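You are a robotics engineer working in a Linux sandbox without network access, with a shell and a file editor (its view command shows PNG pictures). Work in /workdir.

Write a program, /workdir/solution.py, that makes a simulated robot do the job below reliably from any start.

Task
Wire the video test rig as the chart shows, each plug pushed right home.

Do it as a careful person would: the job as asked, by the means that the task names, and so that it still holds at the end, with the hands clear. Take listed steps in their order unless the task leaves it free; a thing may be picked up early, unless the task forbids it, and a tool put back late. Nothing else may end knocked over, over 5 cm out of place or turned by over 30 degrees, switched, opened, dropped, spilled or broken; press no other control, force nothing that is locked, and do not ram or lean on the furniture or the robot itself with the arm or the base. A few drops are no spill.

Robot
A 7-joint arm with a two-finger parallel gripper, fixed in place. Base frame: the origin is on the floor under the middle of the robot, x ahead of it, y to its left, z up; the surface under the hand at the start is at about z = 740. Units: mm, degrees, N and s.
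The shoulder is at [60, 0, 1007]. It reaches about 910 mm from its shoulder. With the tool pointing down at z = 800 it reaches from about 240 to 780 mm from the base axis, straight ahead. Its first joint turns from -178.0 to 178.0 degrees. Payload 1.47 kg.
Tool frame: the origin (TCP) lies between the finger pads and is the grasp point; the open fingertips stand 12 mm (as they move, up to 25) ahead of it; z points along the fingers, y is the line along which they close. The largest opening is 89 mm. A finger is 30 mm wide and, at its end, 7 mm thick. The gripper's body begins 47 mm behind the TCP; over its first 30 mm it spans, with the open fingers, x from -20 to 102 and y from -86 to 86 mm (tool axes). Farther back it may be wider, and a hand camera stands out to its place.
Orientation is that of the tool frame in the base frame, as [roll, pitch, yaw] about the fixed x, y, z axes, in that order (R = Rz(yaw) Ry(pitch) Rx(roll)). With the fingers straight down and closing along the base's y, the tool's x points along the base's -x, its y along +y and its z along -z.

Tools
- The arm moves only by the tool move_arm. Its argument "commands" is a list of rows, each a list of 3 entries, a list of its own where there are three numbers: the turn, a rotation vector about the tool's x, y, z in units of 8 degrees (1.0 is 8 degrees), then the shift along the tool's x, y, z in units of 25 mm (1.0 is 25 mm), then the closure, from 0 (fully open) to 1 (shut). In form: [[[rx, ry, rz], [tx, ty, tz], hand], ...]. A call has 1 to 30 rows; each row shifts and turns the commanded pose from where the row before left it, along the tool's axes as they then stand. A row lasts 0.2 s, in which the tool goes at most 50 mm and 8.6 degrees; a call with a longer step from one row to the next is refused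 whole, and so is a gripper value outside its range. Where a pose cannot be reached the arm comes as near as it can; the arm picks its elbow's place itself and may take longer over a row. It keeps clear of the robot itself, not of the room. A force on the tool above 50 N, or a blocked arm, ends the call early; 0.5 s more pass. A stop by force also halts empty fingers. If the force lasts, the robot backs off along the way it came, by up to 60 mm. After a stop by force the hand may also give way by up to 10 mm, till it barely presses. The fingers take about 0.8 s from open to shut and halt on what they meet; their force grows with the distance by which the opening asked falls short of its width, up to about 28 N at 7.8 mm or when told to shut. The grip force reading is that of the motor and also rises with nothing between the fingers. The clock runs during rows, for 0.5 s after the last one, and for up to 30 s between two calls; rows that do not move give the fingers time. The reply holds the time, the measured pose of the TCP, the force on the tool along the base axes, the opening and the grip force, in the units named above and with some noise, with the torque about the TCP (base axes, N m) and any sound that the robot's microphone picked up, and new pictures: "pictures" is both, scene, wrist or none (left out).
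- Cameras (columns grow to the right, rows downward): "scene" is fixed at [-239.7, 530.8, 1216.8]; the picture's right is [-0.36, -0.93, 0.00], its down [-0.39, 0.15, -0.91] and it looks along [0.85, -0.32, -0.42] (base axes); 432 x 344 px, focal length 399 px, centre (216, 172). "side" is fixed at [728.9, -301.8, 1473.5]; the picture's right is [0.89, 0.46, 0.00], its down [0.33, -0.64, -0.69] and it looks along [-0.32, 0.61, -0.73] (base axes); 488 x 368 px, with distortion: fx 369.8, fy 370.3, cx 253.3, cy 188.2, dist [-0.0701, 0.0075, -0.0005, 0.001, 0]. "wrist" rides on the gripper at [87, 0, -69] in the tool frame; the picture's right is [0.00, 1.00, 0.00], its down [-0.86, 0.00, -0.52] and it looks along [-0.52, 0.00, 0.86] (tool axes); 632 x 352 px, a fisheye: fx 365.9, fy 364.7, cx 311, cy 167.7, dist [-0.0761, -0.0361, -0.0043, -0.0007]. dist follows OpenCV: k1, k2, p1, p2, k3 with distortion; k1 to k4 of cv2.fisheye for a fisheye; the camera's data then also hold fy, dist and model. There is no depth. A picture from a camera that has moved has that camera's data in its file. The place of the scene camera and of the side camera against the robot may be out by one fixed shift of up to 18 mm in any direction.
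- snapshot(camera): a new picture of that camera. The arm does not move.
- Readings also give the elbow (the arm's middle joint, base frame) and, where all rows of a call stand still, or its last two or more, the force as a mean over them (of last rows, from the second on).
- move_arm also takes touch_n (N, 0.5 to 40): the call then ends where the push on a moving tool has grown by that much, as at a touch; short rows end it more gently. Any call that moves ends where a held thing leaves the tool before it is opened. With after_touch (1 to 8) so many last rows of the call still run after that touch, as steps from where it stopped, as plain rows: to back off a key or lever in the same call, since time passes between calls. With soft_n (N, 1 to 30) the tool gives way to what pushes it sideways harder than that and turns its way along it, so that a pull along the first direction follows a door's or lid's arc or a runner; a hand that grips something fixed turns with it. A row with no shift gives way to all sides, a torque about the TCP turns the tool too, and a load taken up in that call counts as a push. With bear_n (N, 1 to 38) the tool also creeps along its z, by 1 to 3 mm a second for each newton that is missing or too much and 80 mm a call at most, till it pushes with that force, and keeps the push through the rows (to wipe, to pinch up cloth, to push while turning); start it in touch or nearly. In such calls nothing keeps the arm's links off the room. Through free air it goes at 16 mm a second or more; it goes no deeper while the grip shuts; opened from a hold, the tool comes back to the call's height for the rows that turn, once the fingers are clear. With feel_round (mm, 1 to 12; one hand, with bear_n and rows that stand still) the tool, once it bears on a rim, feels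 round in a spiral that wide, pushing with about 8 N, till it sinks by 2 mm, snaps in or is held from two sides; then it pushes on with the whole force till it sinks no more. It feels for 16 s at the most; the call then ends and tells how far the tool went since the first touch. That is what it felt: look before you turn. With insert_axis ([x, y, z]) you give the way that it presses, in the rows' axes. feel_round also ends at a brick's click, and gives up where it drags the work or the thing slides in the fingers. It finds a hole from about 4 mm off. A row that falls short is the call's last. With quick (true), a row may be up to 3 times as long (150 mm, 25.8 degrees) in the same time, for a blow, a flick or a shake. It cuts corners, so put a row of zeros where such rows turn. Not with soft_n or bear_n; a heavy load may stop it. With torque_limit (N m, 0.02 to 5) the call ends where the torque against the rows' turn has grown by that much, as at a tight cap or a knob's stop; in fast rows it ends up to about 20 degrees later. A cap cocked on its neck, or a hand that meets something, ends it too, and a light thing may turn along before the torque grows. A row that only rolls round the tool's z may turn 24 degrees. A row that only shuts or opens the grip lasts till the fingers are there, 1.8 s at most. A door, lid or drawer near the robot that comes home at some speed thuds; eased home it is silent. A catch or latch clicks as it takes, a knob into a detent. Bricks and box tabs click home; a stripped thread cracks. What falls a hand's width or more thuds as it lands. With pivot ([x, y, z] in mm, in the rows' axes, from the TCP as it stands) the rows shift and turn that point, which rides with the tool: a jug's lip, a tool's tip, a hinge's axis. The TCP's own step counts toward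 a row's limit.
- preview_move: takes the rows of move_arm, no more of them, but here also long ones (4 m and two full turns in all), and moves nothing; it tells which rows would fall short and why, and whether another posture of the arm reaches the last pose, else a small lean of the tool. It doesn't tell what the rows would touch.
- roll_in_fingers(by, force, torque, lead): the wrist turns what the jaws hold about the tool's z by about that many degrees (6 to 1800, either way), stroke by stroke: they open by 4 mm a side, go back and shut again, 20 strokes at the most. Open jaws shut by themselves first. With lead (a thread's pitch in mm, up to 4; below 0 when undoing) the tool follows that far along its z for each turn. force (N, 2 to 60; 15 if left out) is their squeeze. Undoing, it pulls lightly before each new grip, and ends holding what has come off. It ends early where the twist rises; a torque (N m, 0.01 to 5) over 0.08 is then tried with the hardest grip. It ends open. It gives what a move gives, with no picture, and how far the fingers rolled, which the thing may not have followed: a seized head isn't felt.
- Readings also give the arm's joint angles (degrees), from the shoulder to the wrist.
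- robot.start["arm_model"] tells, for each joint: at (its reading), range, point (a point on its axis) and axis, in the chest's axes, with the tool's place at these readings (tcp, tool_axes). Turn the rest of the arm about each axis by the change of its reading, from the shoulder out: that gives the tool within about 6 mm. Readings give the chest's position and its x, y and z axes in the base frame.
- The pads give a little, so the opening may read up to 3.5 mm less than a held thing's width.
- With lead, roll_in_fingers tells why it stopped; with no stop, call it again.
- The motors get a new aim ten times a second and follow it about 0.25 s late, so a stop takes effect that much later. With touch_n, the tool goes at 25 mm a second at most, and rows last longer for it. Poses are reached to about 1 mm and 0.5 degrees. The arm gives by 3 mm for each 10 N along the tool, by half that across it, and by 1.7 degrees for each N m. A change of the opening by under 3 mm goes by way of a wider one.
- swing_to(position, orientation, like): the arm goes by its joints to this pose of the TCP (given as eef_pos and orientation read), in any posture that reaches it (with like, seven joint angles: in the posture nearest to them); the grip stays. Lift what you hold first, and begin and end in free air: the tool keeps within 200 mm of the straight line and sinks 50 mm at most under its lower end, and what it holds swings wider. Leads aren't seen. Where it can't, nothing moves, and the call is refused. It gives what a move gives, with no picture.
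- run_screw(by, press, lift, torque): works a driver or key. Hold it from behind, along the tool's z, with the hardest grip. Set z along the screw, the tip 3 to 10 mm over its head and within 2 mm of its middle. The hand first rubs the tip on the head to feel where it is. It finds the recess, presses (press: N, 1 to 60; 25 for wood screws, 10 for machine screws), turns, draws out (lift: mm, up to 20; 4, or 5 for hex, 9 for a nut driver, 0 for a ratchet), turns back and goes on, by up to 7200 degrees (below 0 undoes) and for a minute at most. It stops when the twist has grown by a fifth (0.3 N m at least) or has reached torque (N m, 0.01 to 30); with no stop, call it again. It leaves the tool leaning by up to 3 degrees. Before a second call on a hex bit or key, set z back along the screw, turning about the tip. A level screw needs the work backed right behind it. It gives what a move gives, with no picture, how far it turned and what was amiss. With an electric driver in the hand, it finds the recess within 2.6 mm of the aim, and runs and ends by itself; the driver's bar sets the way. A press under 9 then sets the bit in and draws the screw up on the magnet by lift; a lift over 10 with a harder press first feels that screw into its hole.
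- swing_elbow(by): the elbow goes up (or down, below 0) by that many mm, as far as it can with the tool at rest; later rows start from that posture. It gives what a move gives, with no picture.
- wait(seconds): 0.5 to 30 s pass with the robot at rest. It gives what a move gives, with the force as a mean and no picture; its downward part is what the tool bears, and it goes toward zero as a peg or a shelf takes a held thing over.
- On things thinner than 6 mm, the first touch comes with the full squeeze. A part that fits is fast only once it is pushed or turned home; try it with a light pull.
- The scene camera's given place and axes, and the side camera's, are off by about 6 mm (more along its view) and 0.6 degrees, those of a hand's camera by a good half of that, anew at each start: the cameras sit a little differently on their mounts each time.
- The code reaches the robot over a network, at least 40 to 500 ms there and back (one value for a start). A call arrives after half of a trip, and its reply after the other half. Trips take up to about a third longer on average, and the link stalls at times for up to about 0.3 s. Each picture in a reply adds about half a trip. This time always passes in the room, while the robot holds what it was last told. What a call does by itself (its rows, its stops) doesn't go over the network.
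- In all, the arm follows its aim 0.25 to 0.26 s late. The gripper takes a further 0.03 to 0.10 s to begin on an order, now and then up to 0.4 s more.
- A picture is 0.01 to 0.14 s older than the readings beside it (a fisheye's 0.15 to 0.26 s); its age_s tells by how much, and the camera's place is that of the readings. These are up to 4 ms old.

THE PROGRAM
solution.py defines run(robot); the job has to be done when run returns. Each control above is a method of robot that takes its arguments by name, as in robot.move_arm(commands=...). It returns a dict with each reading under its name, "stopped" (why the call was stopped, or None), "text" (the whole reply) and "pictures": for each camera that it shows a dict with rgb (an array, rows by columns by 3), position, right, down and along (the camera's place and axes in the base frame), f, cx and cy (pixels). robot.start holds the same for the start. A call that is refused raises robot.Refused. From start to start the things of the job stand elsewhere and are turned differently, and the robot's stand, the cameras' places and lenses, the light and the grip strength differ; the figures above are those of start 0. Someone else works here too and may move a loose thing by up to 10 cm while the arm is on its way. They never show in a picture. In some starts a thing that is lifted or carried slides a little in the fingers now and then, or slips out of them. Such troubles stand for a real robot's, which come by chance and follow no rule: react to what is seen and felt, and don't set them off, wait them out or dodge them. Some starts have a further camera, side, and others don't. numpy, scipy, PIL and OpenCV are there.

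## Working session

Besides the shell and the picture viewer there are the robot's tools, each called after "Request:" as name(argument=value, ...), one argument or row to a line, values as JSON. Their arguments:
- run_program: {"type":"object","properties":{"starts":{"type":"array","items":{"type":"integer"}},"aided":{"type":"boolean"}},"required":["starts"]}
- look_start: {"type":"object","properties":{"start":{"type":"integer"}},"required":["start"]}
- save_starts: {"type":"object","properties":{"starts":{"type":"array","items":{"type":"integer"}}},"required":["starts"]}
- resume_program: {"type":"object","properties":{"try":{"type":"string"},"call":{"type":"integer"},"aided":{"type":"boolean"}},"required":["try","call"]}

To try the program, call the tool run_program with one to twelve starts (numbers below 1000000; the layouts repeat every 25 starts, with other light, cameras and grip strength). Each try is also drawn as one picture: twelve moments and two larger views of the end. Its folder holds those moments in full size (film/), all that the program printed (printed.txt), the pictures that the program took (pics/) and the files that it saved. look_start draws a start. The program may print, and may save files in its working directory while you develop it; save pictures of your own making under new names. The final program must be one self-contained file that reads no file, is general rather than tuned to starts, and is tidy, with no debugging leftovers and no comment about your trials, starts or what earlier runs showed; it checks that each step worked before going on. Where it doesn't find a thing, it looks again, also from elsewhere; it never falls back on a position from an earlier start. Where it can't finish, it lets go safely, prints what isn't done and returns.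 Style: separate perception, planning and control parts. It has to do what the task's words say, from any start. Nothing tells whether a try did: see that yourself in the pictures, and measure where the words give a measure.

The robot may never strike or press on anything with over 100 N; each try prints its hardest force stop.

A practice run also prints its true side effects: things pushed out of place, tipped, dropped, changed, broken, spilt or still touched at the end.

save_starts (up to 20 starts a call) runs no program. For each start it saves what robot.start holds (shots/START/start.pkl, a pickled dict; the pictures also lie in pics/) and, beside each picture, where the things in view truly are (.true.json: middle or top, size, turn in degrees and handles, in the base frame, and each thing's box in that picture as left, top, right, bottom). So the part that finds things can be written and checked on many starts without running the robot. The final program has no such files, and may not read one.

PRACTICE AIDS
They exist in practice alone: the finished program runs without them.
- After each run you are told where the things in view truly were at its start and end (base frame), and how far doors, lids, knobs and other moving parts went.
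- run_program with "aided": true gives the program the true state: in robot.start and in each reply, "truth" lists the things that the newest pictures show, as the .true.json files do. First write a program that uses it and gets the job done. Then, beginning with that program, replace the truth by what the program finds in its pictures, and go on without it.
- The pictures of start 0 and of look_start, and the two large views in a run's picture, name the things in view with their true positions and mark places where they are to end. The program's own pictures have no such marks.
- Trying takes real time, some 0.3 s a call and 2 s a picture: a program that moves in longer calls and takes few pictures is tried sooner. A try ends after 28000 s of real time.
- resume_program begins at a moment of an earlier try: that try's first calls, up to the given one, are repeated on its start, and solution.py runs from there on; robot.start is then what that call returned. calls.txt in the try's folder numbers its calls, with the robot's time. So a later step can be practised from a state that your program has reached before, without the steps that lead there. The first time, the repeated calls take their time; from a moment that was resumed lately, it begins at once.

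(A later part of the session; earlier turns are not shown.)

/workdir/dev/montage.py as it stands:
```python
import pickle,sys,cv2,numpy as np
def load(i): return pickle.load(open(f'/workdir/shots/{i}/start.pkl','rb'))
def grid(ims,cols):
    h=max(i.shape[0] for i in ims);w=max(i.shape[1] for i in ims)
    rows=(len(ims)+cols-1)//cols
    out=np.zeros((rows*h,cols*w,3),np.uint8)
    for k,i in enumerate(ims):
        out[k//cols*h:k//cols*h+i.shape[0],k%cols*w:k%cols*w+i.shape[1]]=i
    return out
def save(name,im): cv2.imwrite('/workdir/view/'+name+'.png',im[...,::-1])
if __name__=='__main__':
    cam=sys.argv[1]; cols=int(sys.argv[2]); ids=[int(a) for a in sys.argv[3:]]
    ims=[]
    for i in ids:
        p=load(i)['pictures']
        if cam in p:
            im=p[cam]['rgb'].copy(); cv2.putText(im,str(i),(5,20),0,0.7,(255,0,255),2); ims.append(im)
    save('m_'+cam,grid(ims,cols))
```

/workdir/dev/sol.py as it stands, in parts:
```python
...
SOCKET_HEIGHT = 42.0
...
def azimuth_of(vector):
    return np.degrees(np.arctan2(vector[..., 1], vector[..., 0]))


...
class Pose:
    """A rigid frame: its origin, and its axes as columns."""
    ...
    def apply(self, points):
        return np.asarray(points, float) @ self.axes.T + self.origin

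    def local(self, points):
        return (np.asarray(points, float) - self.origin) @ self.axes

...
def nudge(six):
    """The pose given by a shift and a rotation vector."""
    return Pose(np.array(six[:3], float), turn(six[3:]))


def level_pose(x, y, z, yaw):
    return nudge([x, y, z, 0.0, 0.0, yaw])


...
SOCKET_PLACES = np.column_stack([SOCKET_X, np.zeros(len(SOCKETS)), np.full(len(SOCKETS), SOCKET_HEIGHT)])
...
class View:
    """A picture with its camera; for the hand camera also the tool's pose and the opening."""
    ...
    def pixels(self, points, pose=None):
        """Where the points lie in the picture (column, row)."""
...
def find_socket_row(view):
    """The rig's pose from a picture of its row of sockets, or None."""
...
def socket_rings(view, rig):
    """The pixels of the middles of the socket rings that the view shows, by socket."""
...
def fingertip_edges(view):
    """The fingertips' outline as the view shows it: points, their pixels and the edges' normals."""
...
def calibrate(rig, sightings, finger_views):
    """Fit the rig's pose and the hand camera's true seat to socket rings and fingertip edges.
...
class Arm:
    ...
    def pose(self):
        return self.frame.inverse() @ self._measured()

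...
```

```bash
cd /workdir && cat > dev/data.py <<'EOF'
import sys,json,time,pickle,glob; sys.path.insert(0,'/workdir/dev')
from montage import save, grid as mgrid
from sol import *
import sol
np.set_printoptions(suppress=True,precision=2,linewidth=200)
def getlog(name): return pickle.load(open(glob.glob(f'/workdir/runs/{name}')[0]+'/log.pkl','rb'))
def toolpose(r): return Pose(np.array(r['eef_pos'],float),Rotation.from_euler('xyz',r['orientation'],degrees=True).as_matrix())
def views(log):
    return [View(r['pictures']['wrist'],toolpose(r),r['opening']) for n,kw,r in log[1:] if 'wrist' in r.get('pictures',{})]
G=[1,7,10,12,13,17,21,23]
EOF
cat > dev/t2.py <<'EOF'
from data import *
for s in G:
    log=getlog(f'006_start{s}'); V=views(log)
    for n,kw,r in log:
        if 'out of reach' in r.get('text','') or 'refused' in r: print('   !!',n,r.get('refused') or r['text'].split('\n')[-1][:150])
    rig=find_socket_row(V[0])
    S=[(v,socket_rings(v,rig)) for v in [V[i] for i in (0,1,4,5,6,7,14,15)]]
    print(s,[len(r) for v,r in S])
    S=[x for x in S if x[1]]
    for fv in ([],[V[2]],[V[3]],[V[2],V[3]]):
        r,seat,e=calibrate(rig,S,fv)
        print('   ',r.origin,azimuth_of(r.axes[:,1]).round(2),seat.origin,Rotation.from_matrix(seat.axes).as_rotvec(degrees=True),round(e,2),end=' ')
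        if not fv:
            for v in V[2:4]:
                p,px,ac=fingertip_edges(v); d=((v.pixels(p,v.pose@seat)-px)*ac).sum(1)
                print(d.reshape(4,4).mean(1).round(1) if len(d)==16 else len(d),end='')
        print()
    if s in(12,):
        for n,kw,r in log: print(np.round(r['joint angles']).astype(int),end='')
        print()
        save('z',mgrid([v.rgb.astype(np.uint8) for v in V[:2]+V[3:5]+V[7:9]+V[10:16]],3))
EOF
python3 dev/t2.py
```

```text
1 [10, 10, 0, 3, 5, 1, 0, 0]
    [390.69 574.6  732.41] 44.94 [1.78 3.   2.81] [ 0.07  0.05 -0.45] 0.07 [ 3.7 -0.8  4.6 -0.2][ 3.7 -0.3  3.9  0.9]
    [390.78 574.78 730.48] 44.96 [1.81 1.8  4.63] [-0.08  0.04 -0.48] 0.09 
    [390.96 574.78 730.89] 44.94 [1.91 1.66 4.09] [-0.1   0.04 -0.45] 0.09 
    [390.84 574.79 730.46] 44.96 [1.9  1.72 4.62] [-0.09  0.03 -0.48] 0.09 
7 [9, 0, 0, 0, 5, 1, 0, 0]
    [425.9  470.25 731.42] 45.27 [2.36 3.31 1.79] [-0.18  0.19  0.05] 0.05 [-0.8 -6.9 -1.3  2.2][ -0.7  -6.8  37.6 -11.5]
    [424.56 469.75 731.4 ] 45.23 [4.59 3.76 3.23] [-0.25 -0.09 -0.02] 0.06 
    [420.19 475.59 718.39] 45.8 [ 2.89  2.57 20.52] [-0.32 -0.89 -0.92] 0.21 
    [423.97 470.1  730.26] 45.43 [3.98 3.55 4.35] [-0.19 -0.09 -0.21] 0.07 
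10 [10, 3, 0, 0, 0, 2, 0, 0]
    [391.79 434.09 730.42] 44.97 [ 2.38  1.38 -0.82] [-0.19  0.47  0.17] 0.07 [ 0.1  1.2  0.8 -0.8][ 1.2  1.5  1.1 -0.4]
    [391.2  434.01 730.33] 45.1 [ 1.8   1.15 -0.77] [-0.23  0.51  0.06] 0.07 
    [391.75 433.85 730.67] 45.01 [ 1.9   0.8  -1.19] [-0.27  0.55  0.14] 0.07 
    [391.54 434.03 730.36] 45.04 [ 1.9   1.04 -0.8 ] [-0.23  0.52  0.11] 0.07 
12 [10, 10, 0, 0, 0, 0, 0, 0]
    [360.76 541.85 728.72] 44.56 [ 0.63 -1.39 -0.79] [-0.27  0.07  0.28] 0.06 [-11.1   0.2  -8.6  -7.4][ -9.6   4.1  27.4 -22.4]
    [355.23 540.15 729.14] 44.95 [-1.18  1.39 -1.93] [-0.41  0.04 -0.1 ] 0.07 
    [278.55 498.04 688.52] 60.34 [-8.79 -9.66 26.81] [ -6.96  -0.77 -15.45] 0.15 
    [353.22 540.3  727.82] 45.36 [-1.95  1.05 -0.67] [-0.47  0.01 -0.51] 0.06 
[ 80  -6   1 114   0  72 -99][ 19 -41  24 152  33  29 -24][ 19 -41  24 152  33  29 -24][ 26 -24  16 156  41  11 -39][  6  -2  32 137   4  32 -10][  6  -2  32 137   4  32 -10][ 16   3  38 130  10  45 -78][   3    6   25  125   10   51 -103][ 10   2  38 130 -15  48  93][ -2   7  25 124 -17  45  70][ 17  -3  17 123  42  13 -48][  6  -8  41 129  10   6  -4][  6  -8  41 129  10   6  -4][  5  -4  61 127  -6  38  25][  2 -10  35 133  13  37 -16][ -9   7  22 115  10  43 -39][-15 -10  15 132  29  43 -64][ -8 -32  27 150  37  43 -51][  7 -47  41 154  42  46 -26][ 21 -38  53 145  28  40  10][ 21 -38  53 146  28  40  10][-72 -46 138  98  37  41   6][-72 -48 139  97  38  40   5][-66 -38 129  95  31  52  10]
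13 [10, 10, 0, 0, 0, 0, 0, 0]
    [428.74 469.34 732.44] 44.66 [-3.4  -0.03  0.49] [-0.05 -0.44 -0.04] 0.05 [-2.7 -0.7 -1.5 -6.6][-1.8  2.6 -1.2 -5.2]
    [426.6  469.25 729.95] 44.81 [-4.7   0.85  2.63] [-0.15 -0.41 -0.17] 0.07 
    [427.52 469.67 730.05] 44.67 [-4.61  0.48  2.61] [-0.14 -0.41 -0.04] 0.05 
    [426.89 469.49 730.04] 44.81 [-4.65  0.78  2.69] [-0.1  -0.42 -0.18] 0.06 
17 [10, 8, 0, 0, 5, 6, 0, 0]
    [391.46 501.43 737.11] 44.88 [ 3.25 -0.04 -4.59] [-0.44  0.2   0.18] 0.09 [  7.    2.5   7.7 -10.8][ 6.3  6.   6.5 -9.7]
    [391.46 504.1  730.54] 44.91 [ 0.39 -1.42  1.92] [-0.52  0.3   0.16] 0.1 
    [391.58 504.28 729.94] 44.87 [ 0.47 -1.57  2.56] [-0.54  0.28  0.2 ] 0.1 
    [391.47 504.13 730.41] 44.91 [ 0.39 -1.52  2.05] [-0.53  0.3   0.16] 0.1 
21 [10, 10, 0, 0, 0, 0, 0, 0]
    [462.55 433.15 739.08] 45.06 [-0.01 -0.29  0.03] [-0.14 -0.28  0.06] 0.1 [  2.   -4.6   1.6 -12.4][ 0.6  1.4  0.8 -8.4]
    [461.88 433.99 731.46] 44.97 [-1.46  0.28  7.3 ] [-0.27 -0.24  0.15] 0.11 
    [462.06 434.16 731.35] 44.95 [-1.48  0.05  7.42] [-0.28 -0.24  0.17] 0.11 
    [461.96 434.12 731.44] 44.98 [-1.48  0.22  7.39] [-0.25 -0.24  0.14] 0.11 
23 [10, 10, 5, 1, 0, 0, 0, 0]
    [498.69 469.48 736.82] 44.53 [ 1.44 -1.92  2.04] [0.19 0.15 0.58] 0.08 [ 5.3 -5.3  8.  -3.5][ 5.1 -1.5  5.9 -0.4]
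    [499.21 468.91 731.22] 44.79 [ 1.46 -2.92  7.78] [0.1  0.29 0.36] 0.11 
    [498.9  469.35 732.91] 44.71 [ 1.49 -3.42  5.8 ] [0.02 0.21 0.42] 0.1 
    [498.89 468.91 731.32] 44.85 [ 1.26 -3.05  7.63] [0.08 0.3  0.31] 0.11 
```

View /workdir/view/z.png

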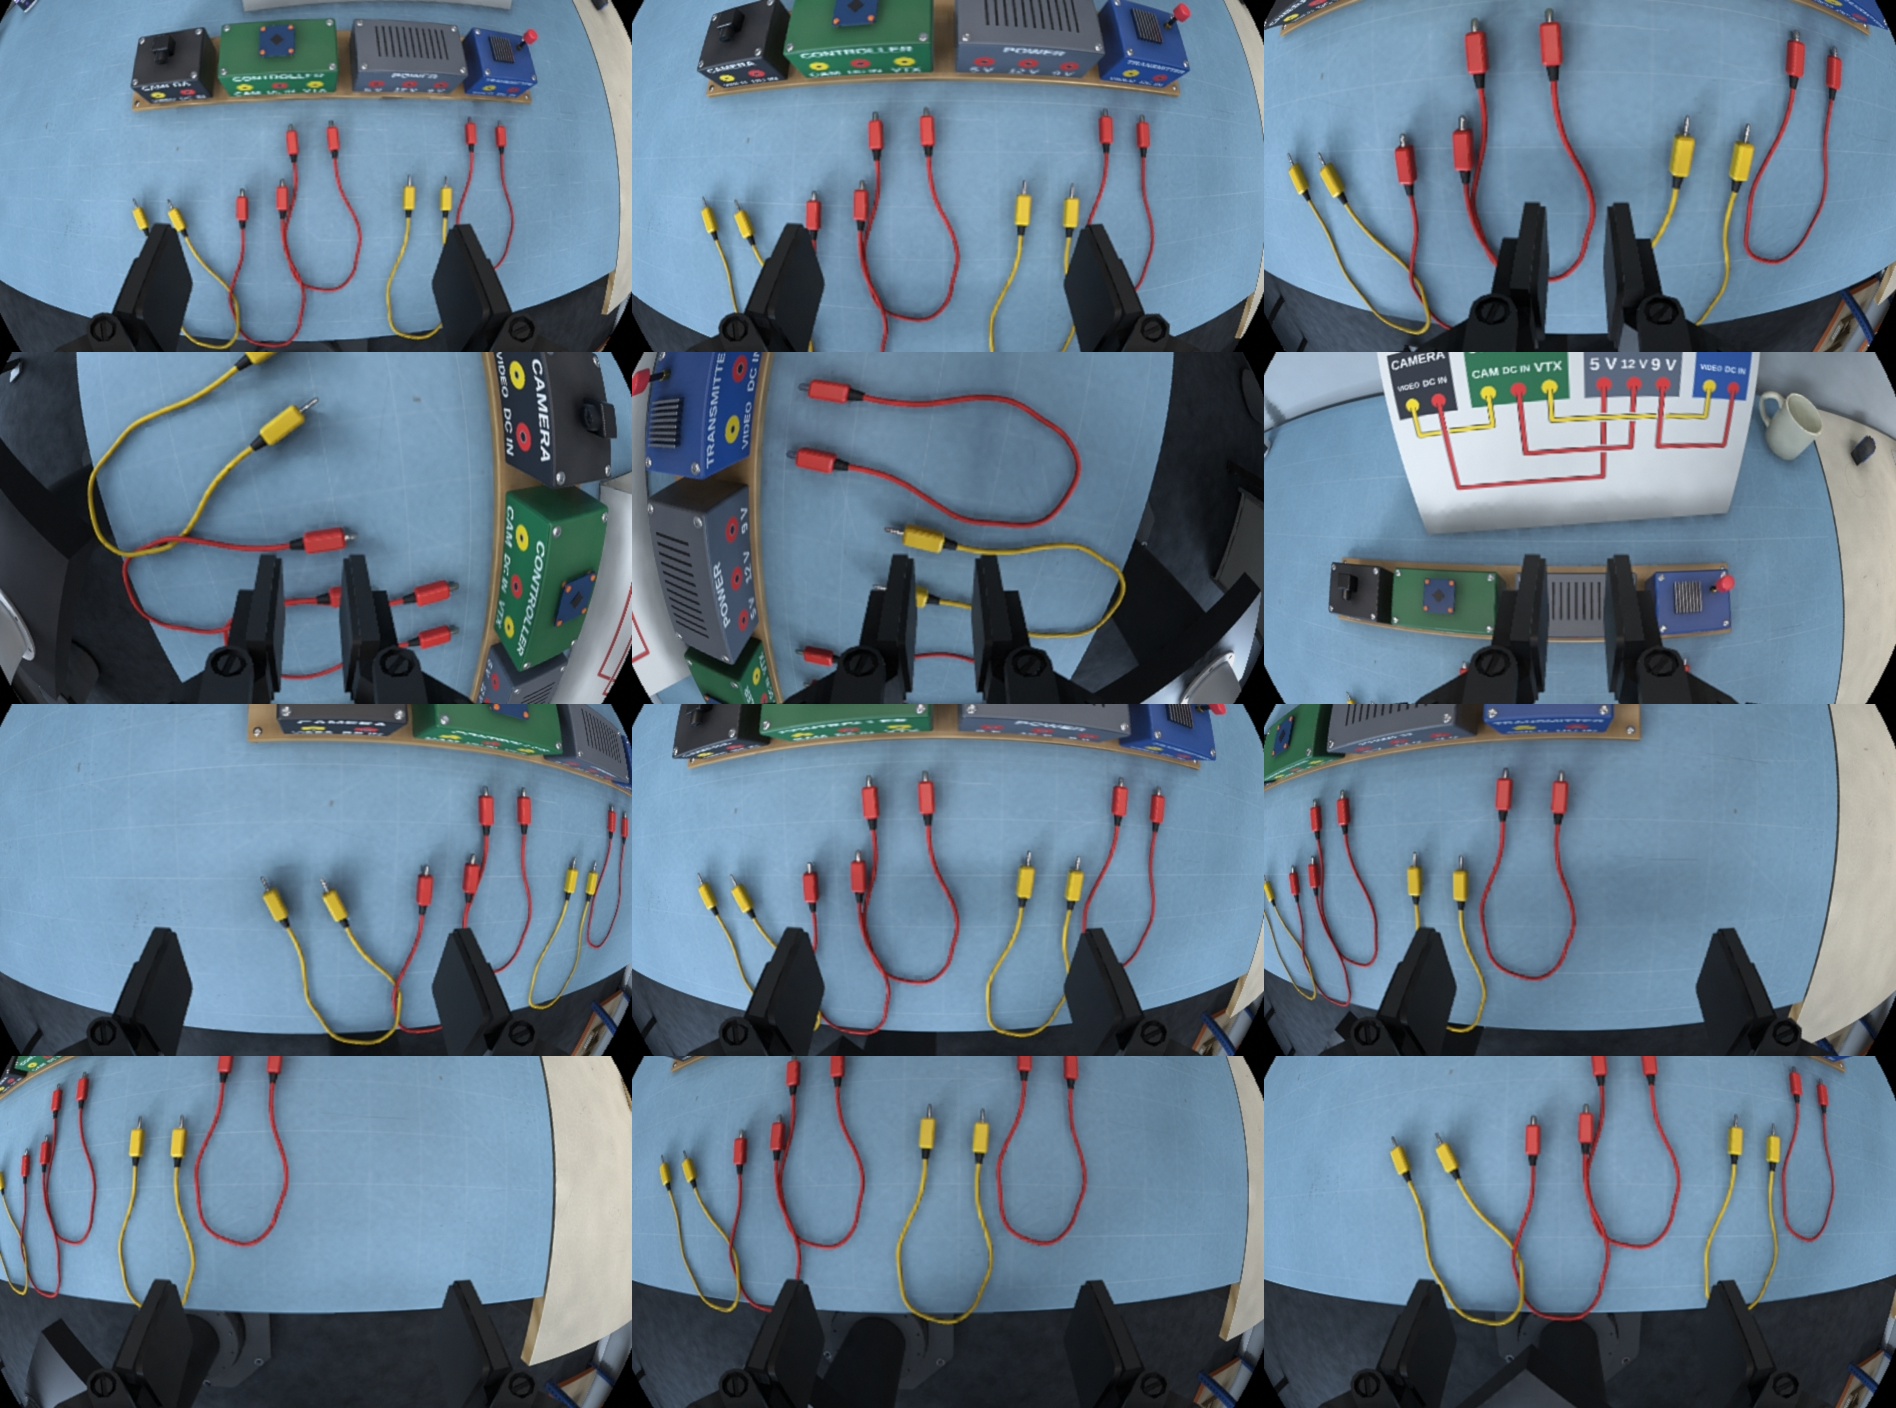

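```bash
cd /workdir && cat > dev/t3.py <<'EOF'
from data import *
def oldviews(name):
    return [(View(r['pictures']['wrist'],toolpose(r),r['opening']),r) for t,r in getlog(name)[1:] if 'wrist' in r.get('pictures',{}) and 'eef_pos' in r]
def cal(V,fv):
    rig=find_socket_row(V[0]); seat=nudge(np.zeros(6))
    for it in range(4):
        S=[]
        for v in V:
            p=v.pose; v.pose=p@seat; ok=rig.local(p.origin); r=socket_rings(v,rig) if -ok[1]/(ok[2]-40)>.3 else {}; v.pose=p
            if r: S.append((v,r))
        rig,seat,e=calibrate(rig,S,fv)
    print(rig.origin+[0,0,SOCKET_HEIGHT],azimuth_of(rig.axes[:,1]).round(2),seat.origin,Rotation.from_matrix(seat.axes).as_rotvec(degrees=True),round(e,2),[len(r) for v,r in S])
    return rig,seat
if __name__=='__main__':
    V=[v for v,r in oldviews('003_start0')]
    rig,seat=cal(V,[])
    W=oldviews('004_start0'); ims=[]
    for v,r in W[-2:]:
        print([t for t in r['truth'] if 'plug' in t['name'] and t['centre'][2]>760])
        v.pose=v.pose@seat; im=cv2.resize(v.rgb.astype(np.uint8),None,fx=4,fy=4,interpolation=cv2.INTER_CUBIC)
        for p in v.pixels(rig.apply(np.r_[SOCKET_PLACES,[SOCKET_PLACES[6]-[0,38,0]]])): cv2.circle(im,tuple((p*4+1.5).astype(int)),3,(0,255,0),-1)
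        ims.append(im[100:800,800:1700])
    save('z',mgrid(ims,2))
    for s in G:
        V=views(getlog(f'006_start{s}')); print(s,end=' '); rig,seat=cal(V,[])
        for v in V[2:4]+V[10:11]:
            p,px,ac=fingertip_edges(v); d=((v.pixels(p,v.pose@seat)-px)*ac).sum(1)
            print('     ',v.opening,d.reshape(4,4).mean(1).round(1) if len(d)==16 else len(d),end='')
        print()
EOF
python3 dev/t3.py
```

```text
[391.22 505.35 774.51] 45.01 [ 1.56  0.05 -2.68] [ 0.12  0.09 -0.1 ] 0.1 [10, 8, 10, 7, 2, 1, 2, 3, 1, 3]
[{'name': 'red power plug', 'centre': [596.0, 278.0, 781.0], 'size': [13.0, 13.0, 48.0], 'yaw': -45.0, 'tilt': 87, 'foot_top_z': [773.0, 789.0]}]
[{'name': 'red power plug', 'centre': [596.0, 278.0, 781.0], 'size': [13.0, 13.0, 48.0], 'yaw': -45.0, 'tilt': 87, 'foot_top_z': [773.0, 789.0]}]
1 [390.26 574.26 774.65] 45.05 [2.55 3.65 2.47] [ 0.14 -0.03 -0.55] 0.1 [10, 10, 4, 5, 5, 5, 2, 3]
      88.6 [ 5.8  1.4  6.1 -1.5]      19.8 [ 5.5  1.9  5.5 -0.9]      88.7 [ 5.5  0.5  5.7 -1. ]
7 [425.7  469.32 774.77] 45.07 [4.09 4.34 1.06] [-0.17  0.09  0.24] 0.09 [9, 10, 4, 5, 5, 6, 2, 2]
      89.0 [ 2.2 -2.8  2.8 -0.4]      19.5 [  2.5  -1.9  41.1 -15.8]      88.7 [ 2.4 -3.2  2.3 -0.6]
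10 [391.68 434.   773.07] 44.92 [ 2.73  2.48 -1.39] [-0.06  0.42  0.23] 0.08 [10, 10, 5, 5, 6, 2, 3]
      88.7 [ 2.9  2.5  3.9 -0.5]      19.8 [ 3.8  2.6  3.8 -0.9]      88.6 [ 3.4  3.1  3.9 -1. ]
12 [356.8  539.83 774.49] 44.95 [-0.62  1.5  -4.69] [-0.19  0.09 -0.09] 0.08 [10, 10, 5, 5, 5, 6, 1, 2]
      88.7 [ 0.2 -1.2  0.7 -4.5]      20.3 [  0.1   1.2  36.5 -18.9]      88.8 [-0.2 -1.3  0.3 -4.6]
13 [426.85 467.91 774.37] 44.9 [-3.87  2.27  0.76] [ 0.09 -0.38 -0.22] 0.08 [10, 10, 1, 2, 6, 6, 3]
      88.8 [ 3.9  2.4  4.1 -2.6]      20.4 [ 4.5  3.   4.8 -2.8]      88.8 [ 3.9  3.1  4.1 -3.2]
17 [391.88 504.53 772.1 ] 44.77 [ 1.17 -0.68  2.1 ] [-0.39  0.2   0.26] 0.1 [2, 10, 5, 5, 6, 2, 2]
      89.0 [ 0.9  2.5  1.9 -0.3]      19.9 [ 1.8  2.   2.2 -1.5]      88.2 [1.7 1.3 2.8 0.1]
21 [461.18 433.34 775.33] 44.93 [-1.85  1.25  5.03] [-0.27 -0.19  0.21] 0.08 [10, 10, 4, 5, 5, 5, 2, 1]
      89.1 [ 4.2 -1.7  4.7  0. ]      19.5 [ 4.4 -1.2  4.9  0.4]      88.9 [ 6.1 -0.3  6.5  0.4]
23 [499.19 469.53 776.96] 44.56 [ 1.54 -2.84  3.2 ] [0.06 0.15 0.55] 0.08 [10, 10, 1, 4, 3, 4, 2]
      88.6 [ 2.6 -5.   5.  -3.9]      20.6 [ 2.6 -1.1  3.4 -0.8]      88.7 [ 3.6 -4.   6.4 -3.3]
```

View /workdir/view/z.png

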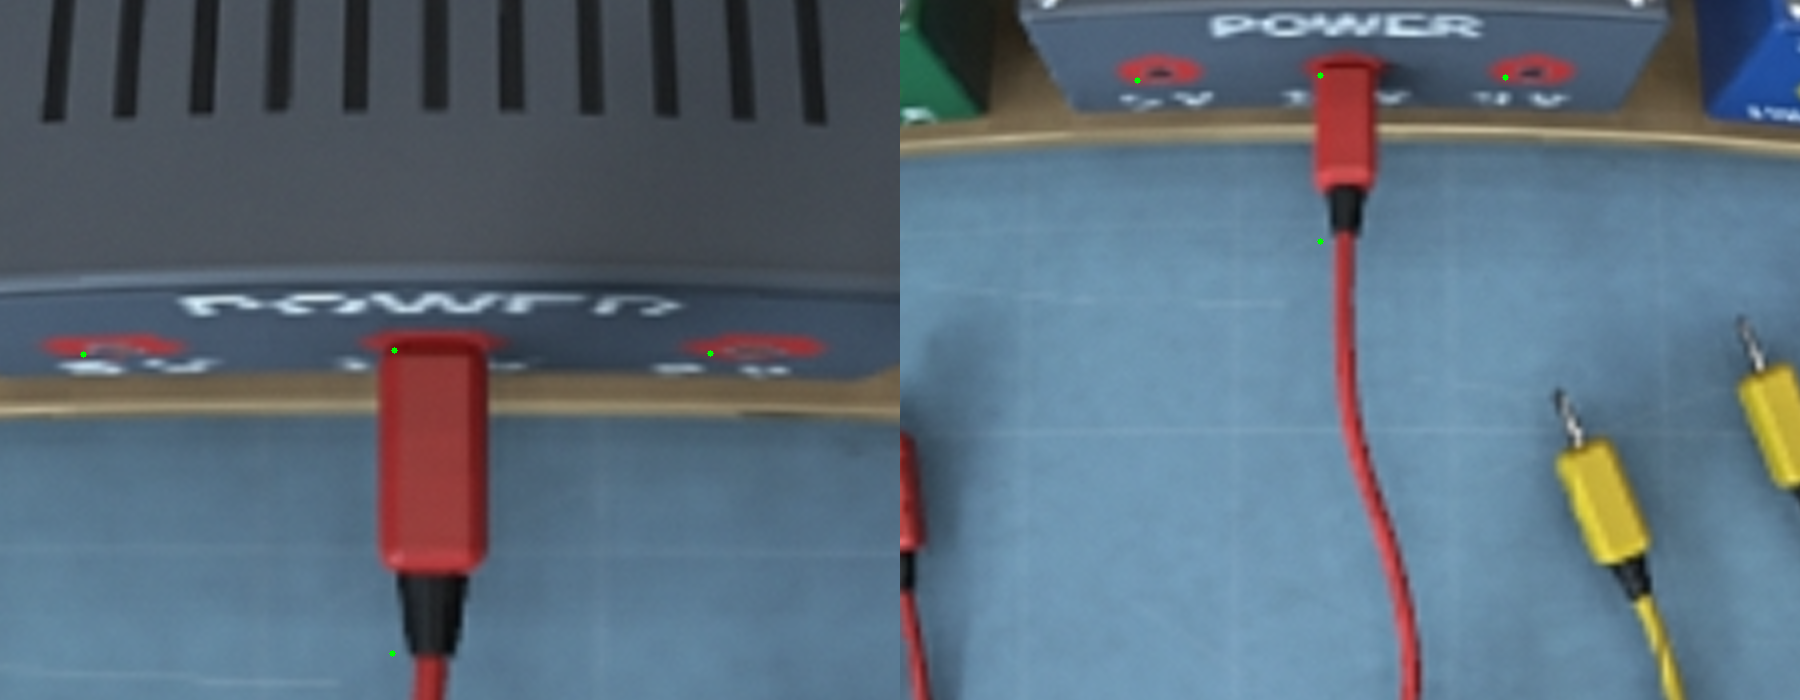

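```bash
cd /workdir && cat > dev/t4.py <<'EOF'
from t3 import *
V=[v for v,r in oldviews('003_start0')]
rig,seat=cal(V,[])
W=oldviews('004_start0'); ims=[]
for k in (4,10,14,15,21):
    v,r=W[k]
    v.pose=v.pose@seat; im=cv2.resize(v.rgb.astype(np.uint8),None,fx=2,fy=2,interpolation=cv2.INTER_CUBIC)
    for p in v.pixels(rig.apply(SOCKET_PLACES)): cv2.circle(im,tuple((p*2+.5).astype(int)),2,(0,255,0),-1)
    for t in r['truth']:
        if 'plug' in t['name']: cv2.circle(im,tuple((v.pixels(t['centre'])*2+.5).astype(int)),2,(0,255,255),-1)
    ims.append(im[:460 if k in(10,21) else 220])
save('z',np.vstack(ims))
EOF
python3 dev/t4.py
```

```text
[391.22 505.35 774.51] 45.01 [ 1.56  0.05 -2.68] [ 0.12  0.09 -0.1 ] 0.1 [10, 8, 10, 7, 2, 1, 2, 3, 1, 3]
```

View /workdir/view/z.png

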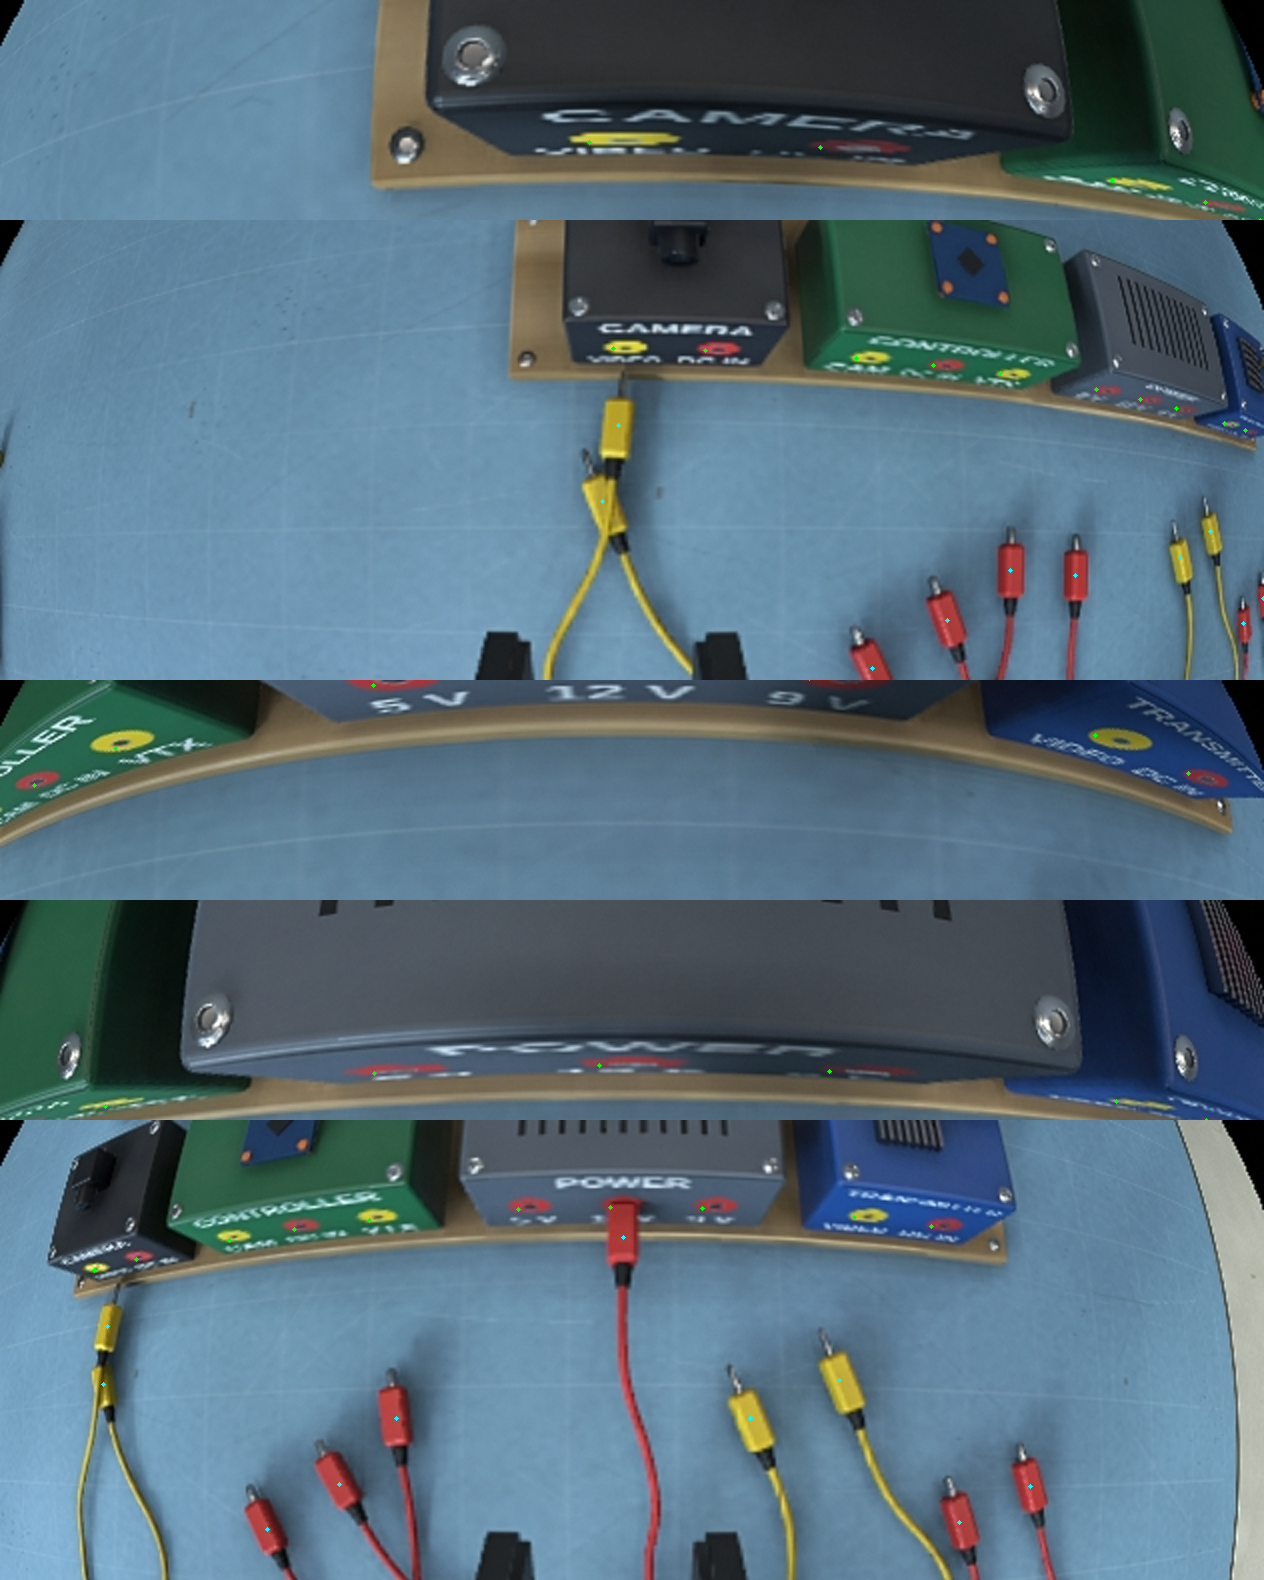

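```bash
cd /workdir && cat > dev/t5.py <<'EOF'
from t3 import *
V=[v for v,r in oldviews('003_start0')]
W=[v for v,r in oldviews('004_start0')]
rig0=level_pose(394,505.5,736,-45)
def perview(v,rig0):
    rig=rig0
    for it in range(3):
        rings=socket_rings(v,rig)
        if len(rings)<3: return
        f=lambda x:(v.pixels(rig0.apply(SOCKET_PLACES[list(rings)]+x))-np.array(list(rings.values()))).ravel()
        s=least_squares(f,np.zeros(3)); rig=rig0@level_pose(*s.x,0)
    print('  cam',rig0.local(v.pose.origin).round(0),'n',len(rings),'shift',s.x.round(1),'rms',np.sqrt(np.mean(s.fun**2)).round(2))
print('003'); [perview(v,rig0) for v in V]
print('004'); [perview(W[k],rig0) for k in (10,14,20,21)]
print('005'); [perview(v,rig0) for v,r in oldviews('005_start0')[:14]]
for s in (1,23):
    print(s); V=views(getlog(f'006_start{s}')); rig,seat=cal(V,[])
    for v in V: v.pose=v.pose@seat
    [perview(v,rig) for v in V]
EOF
python3 dev/t5.py
```

```text
003
  cam [ 228. -220.  338.] n 10 shift [-4.2 -1.1 -5.7] rms 0.18
  cam [ 376. -138.  192.] n 8 shift [-3.4 -0.9 -5.8] rms 0.31
  cam [ 227. -142.  191.] n 10 shift [-3.2 -0.8 -6. ] rms 0.4
  cam [  96. -143.  191.] n 7 shift [-4.9 -0.9 -6.7] rms 0.26
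004
  cam [ 302. -109.  337.] n 7 shift [-3.4 -2.2 -6.3] rms 0.21
005
  cam [ 225. -217.  420.] n 10 shift [-4.  -1.6 -6.4] rms 0.16
  cam [ 129. -135.  208.] n 7 shift [-3.6 -2.1 -5.6] rms 0.19
  cam [  96. -143.  216.] n 8 shift [-5.  -1.4 -6.3] rms 0.17
  cam [ 153. -213.  318.] n 10 shift [-3.7 -2.9 -6.5] rms 0.15
1
[390.26 574.26 774.65] 45.05 [2.55 3.65 2.47] [ 0.14 -0.03 -0.55] 0.1 [10, 10, 4, 5, 5, 5, 2, 3]
  cam [ 195. -205.  424.] n 10 shift [-0.4  0.2  0.4] rms 0.1
  cam [ 229. -130.  334.] n 10 shift [ 0.1 -0.3 -0.2] rms 0.11
  cam [   8. -123.  237.] n 5 shift [ 0.1 -0.4  0.1] rms 0.13
  cam [ 207. -127.  234.] n 5 shift [-0.   0.3  0.2] rms 0.06
  cam [ 248. -132.  236.] n 5 shift [-1.  -0.1 -0.1] rms 0.04
  cam [ 451. -137.  233.] n 6 shift [ 1.  -0.1 -0.3] rms 0.08
  cam [457. -56. 316.] n 6 shift [-0.3  0.2  0.5] rms 0.12
  cam [ -17. -168.  336.] n 3 shift [-0.4  0.4 -0.1] rms 0.03
23
[499.19 469.53 776.96] 44.56 [ 1.54 -2.84  3.2 ] [0.06 0.15 0.55] 0.08 [10, 10, 1, 4, 3, 4, 2]
  cam [ 142. -214.  421.] n 10 shift [-0.4 -0.3  0. ] rms 0.07
  cam [ 232. -130.  330.] n 10 shift [-0.1 -0.1  0.6] rms 0.08
  cam [   3. -130.  231.] n 4 shift [-0.4 -0.1  0.2] rms 0.04
  cam [ 202. -129.  230.] n 5 shift [0.8 0.1 0. ] rms 0.0
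  cam [ 255. -132.  230.] n 5 shift [-0.3 -0.  -0.7] rms 0.11
```

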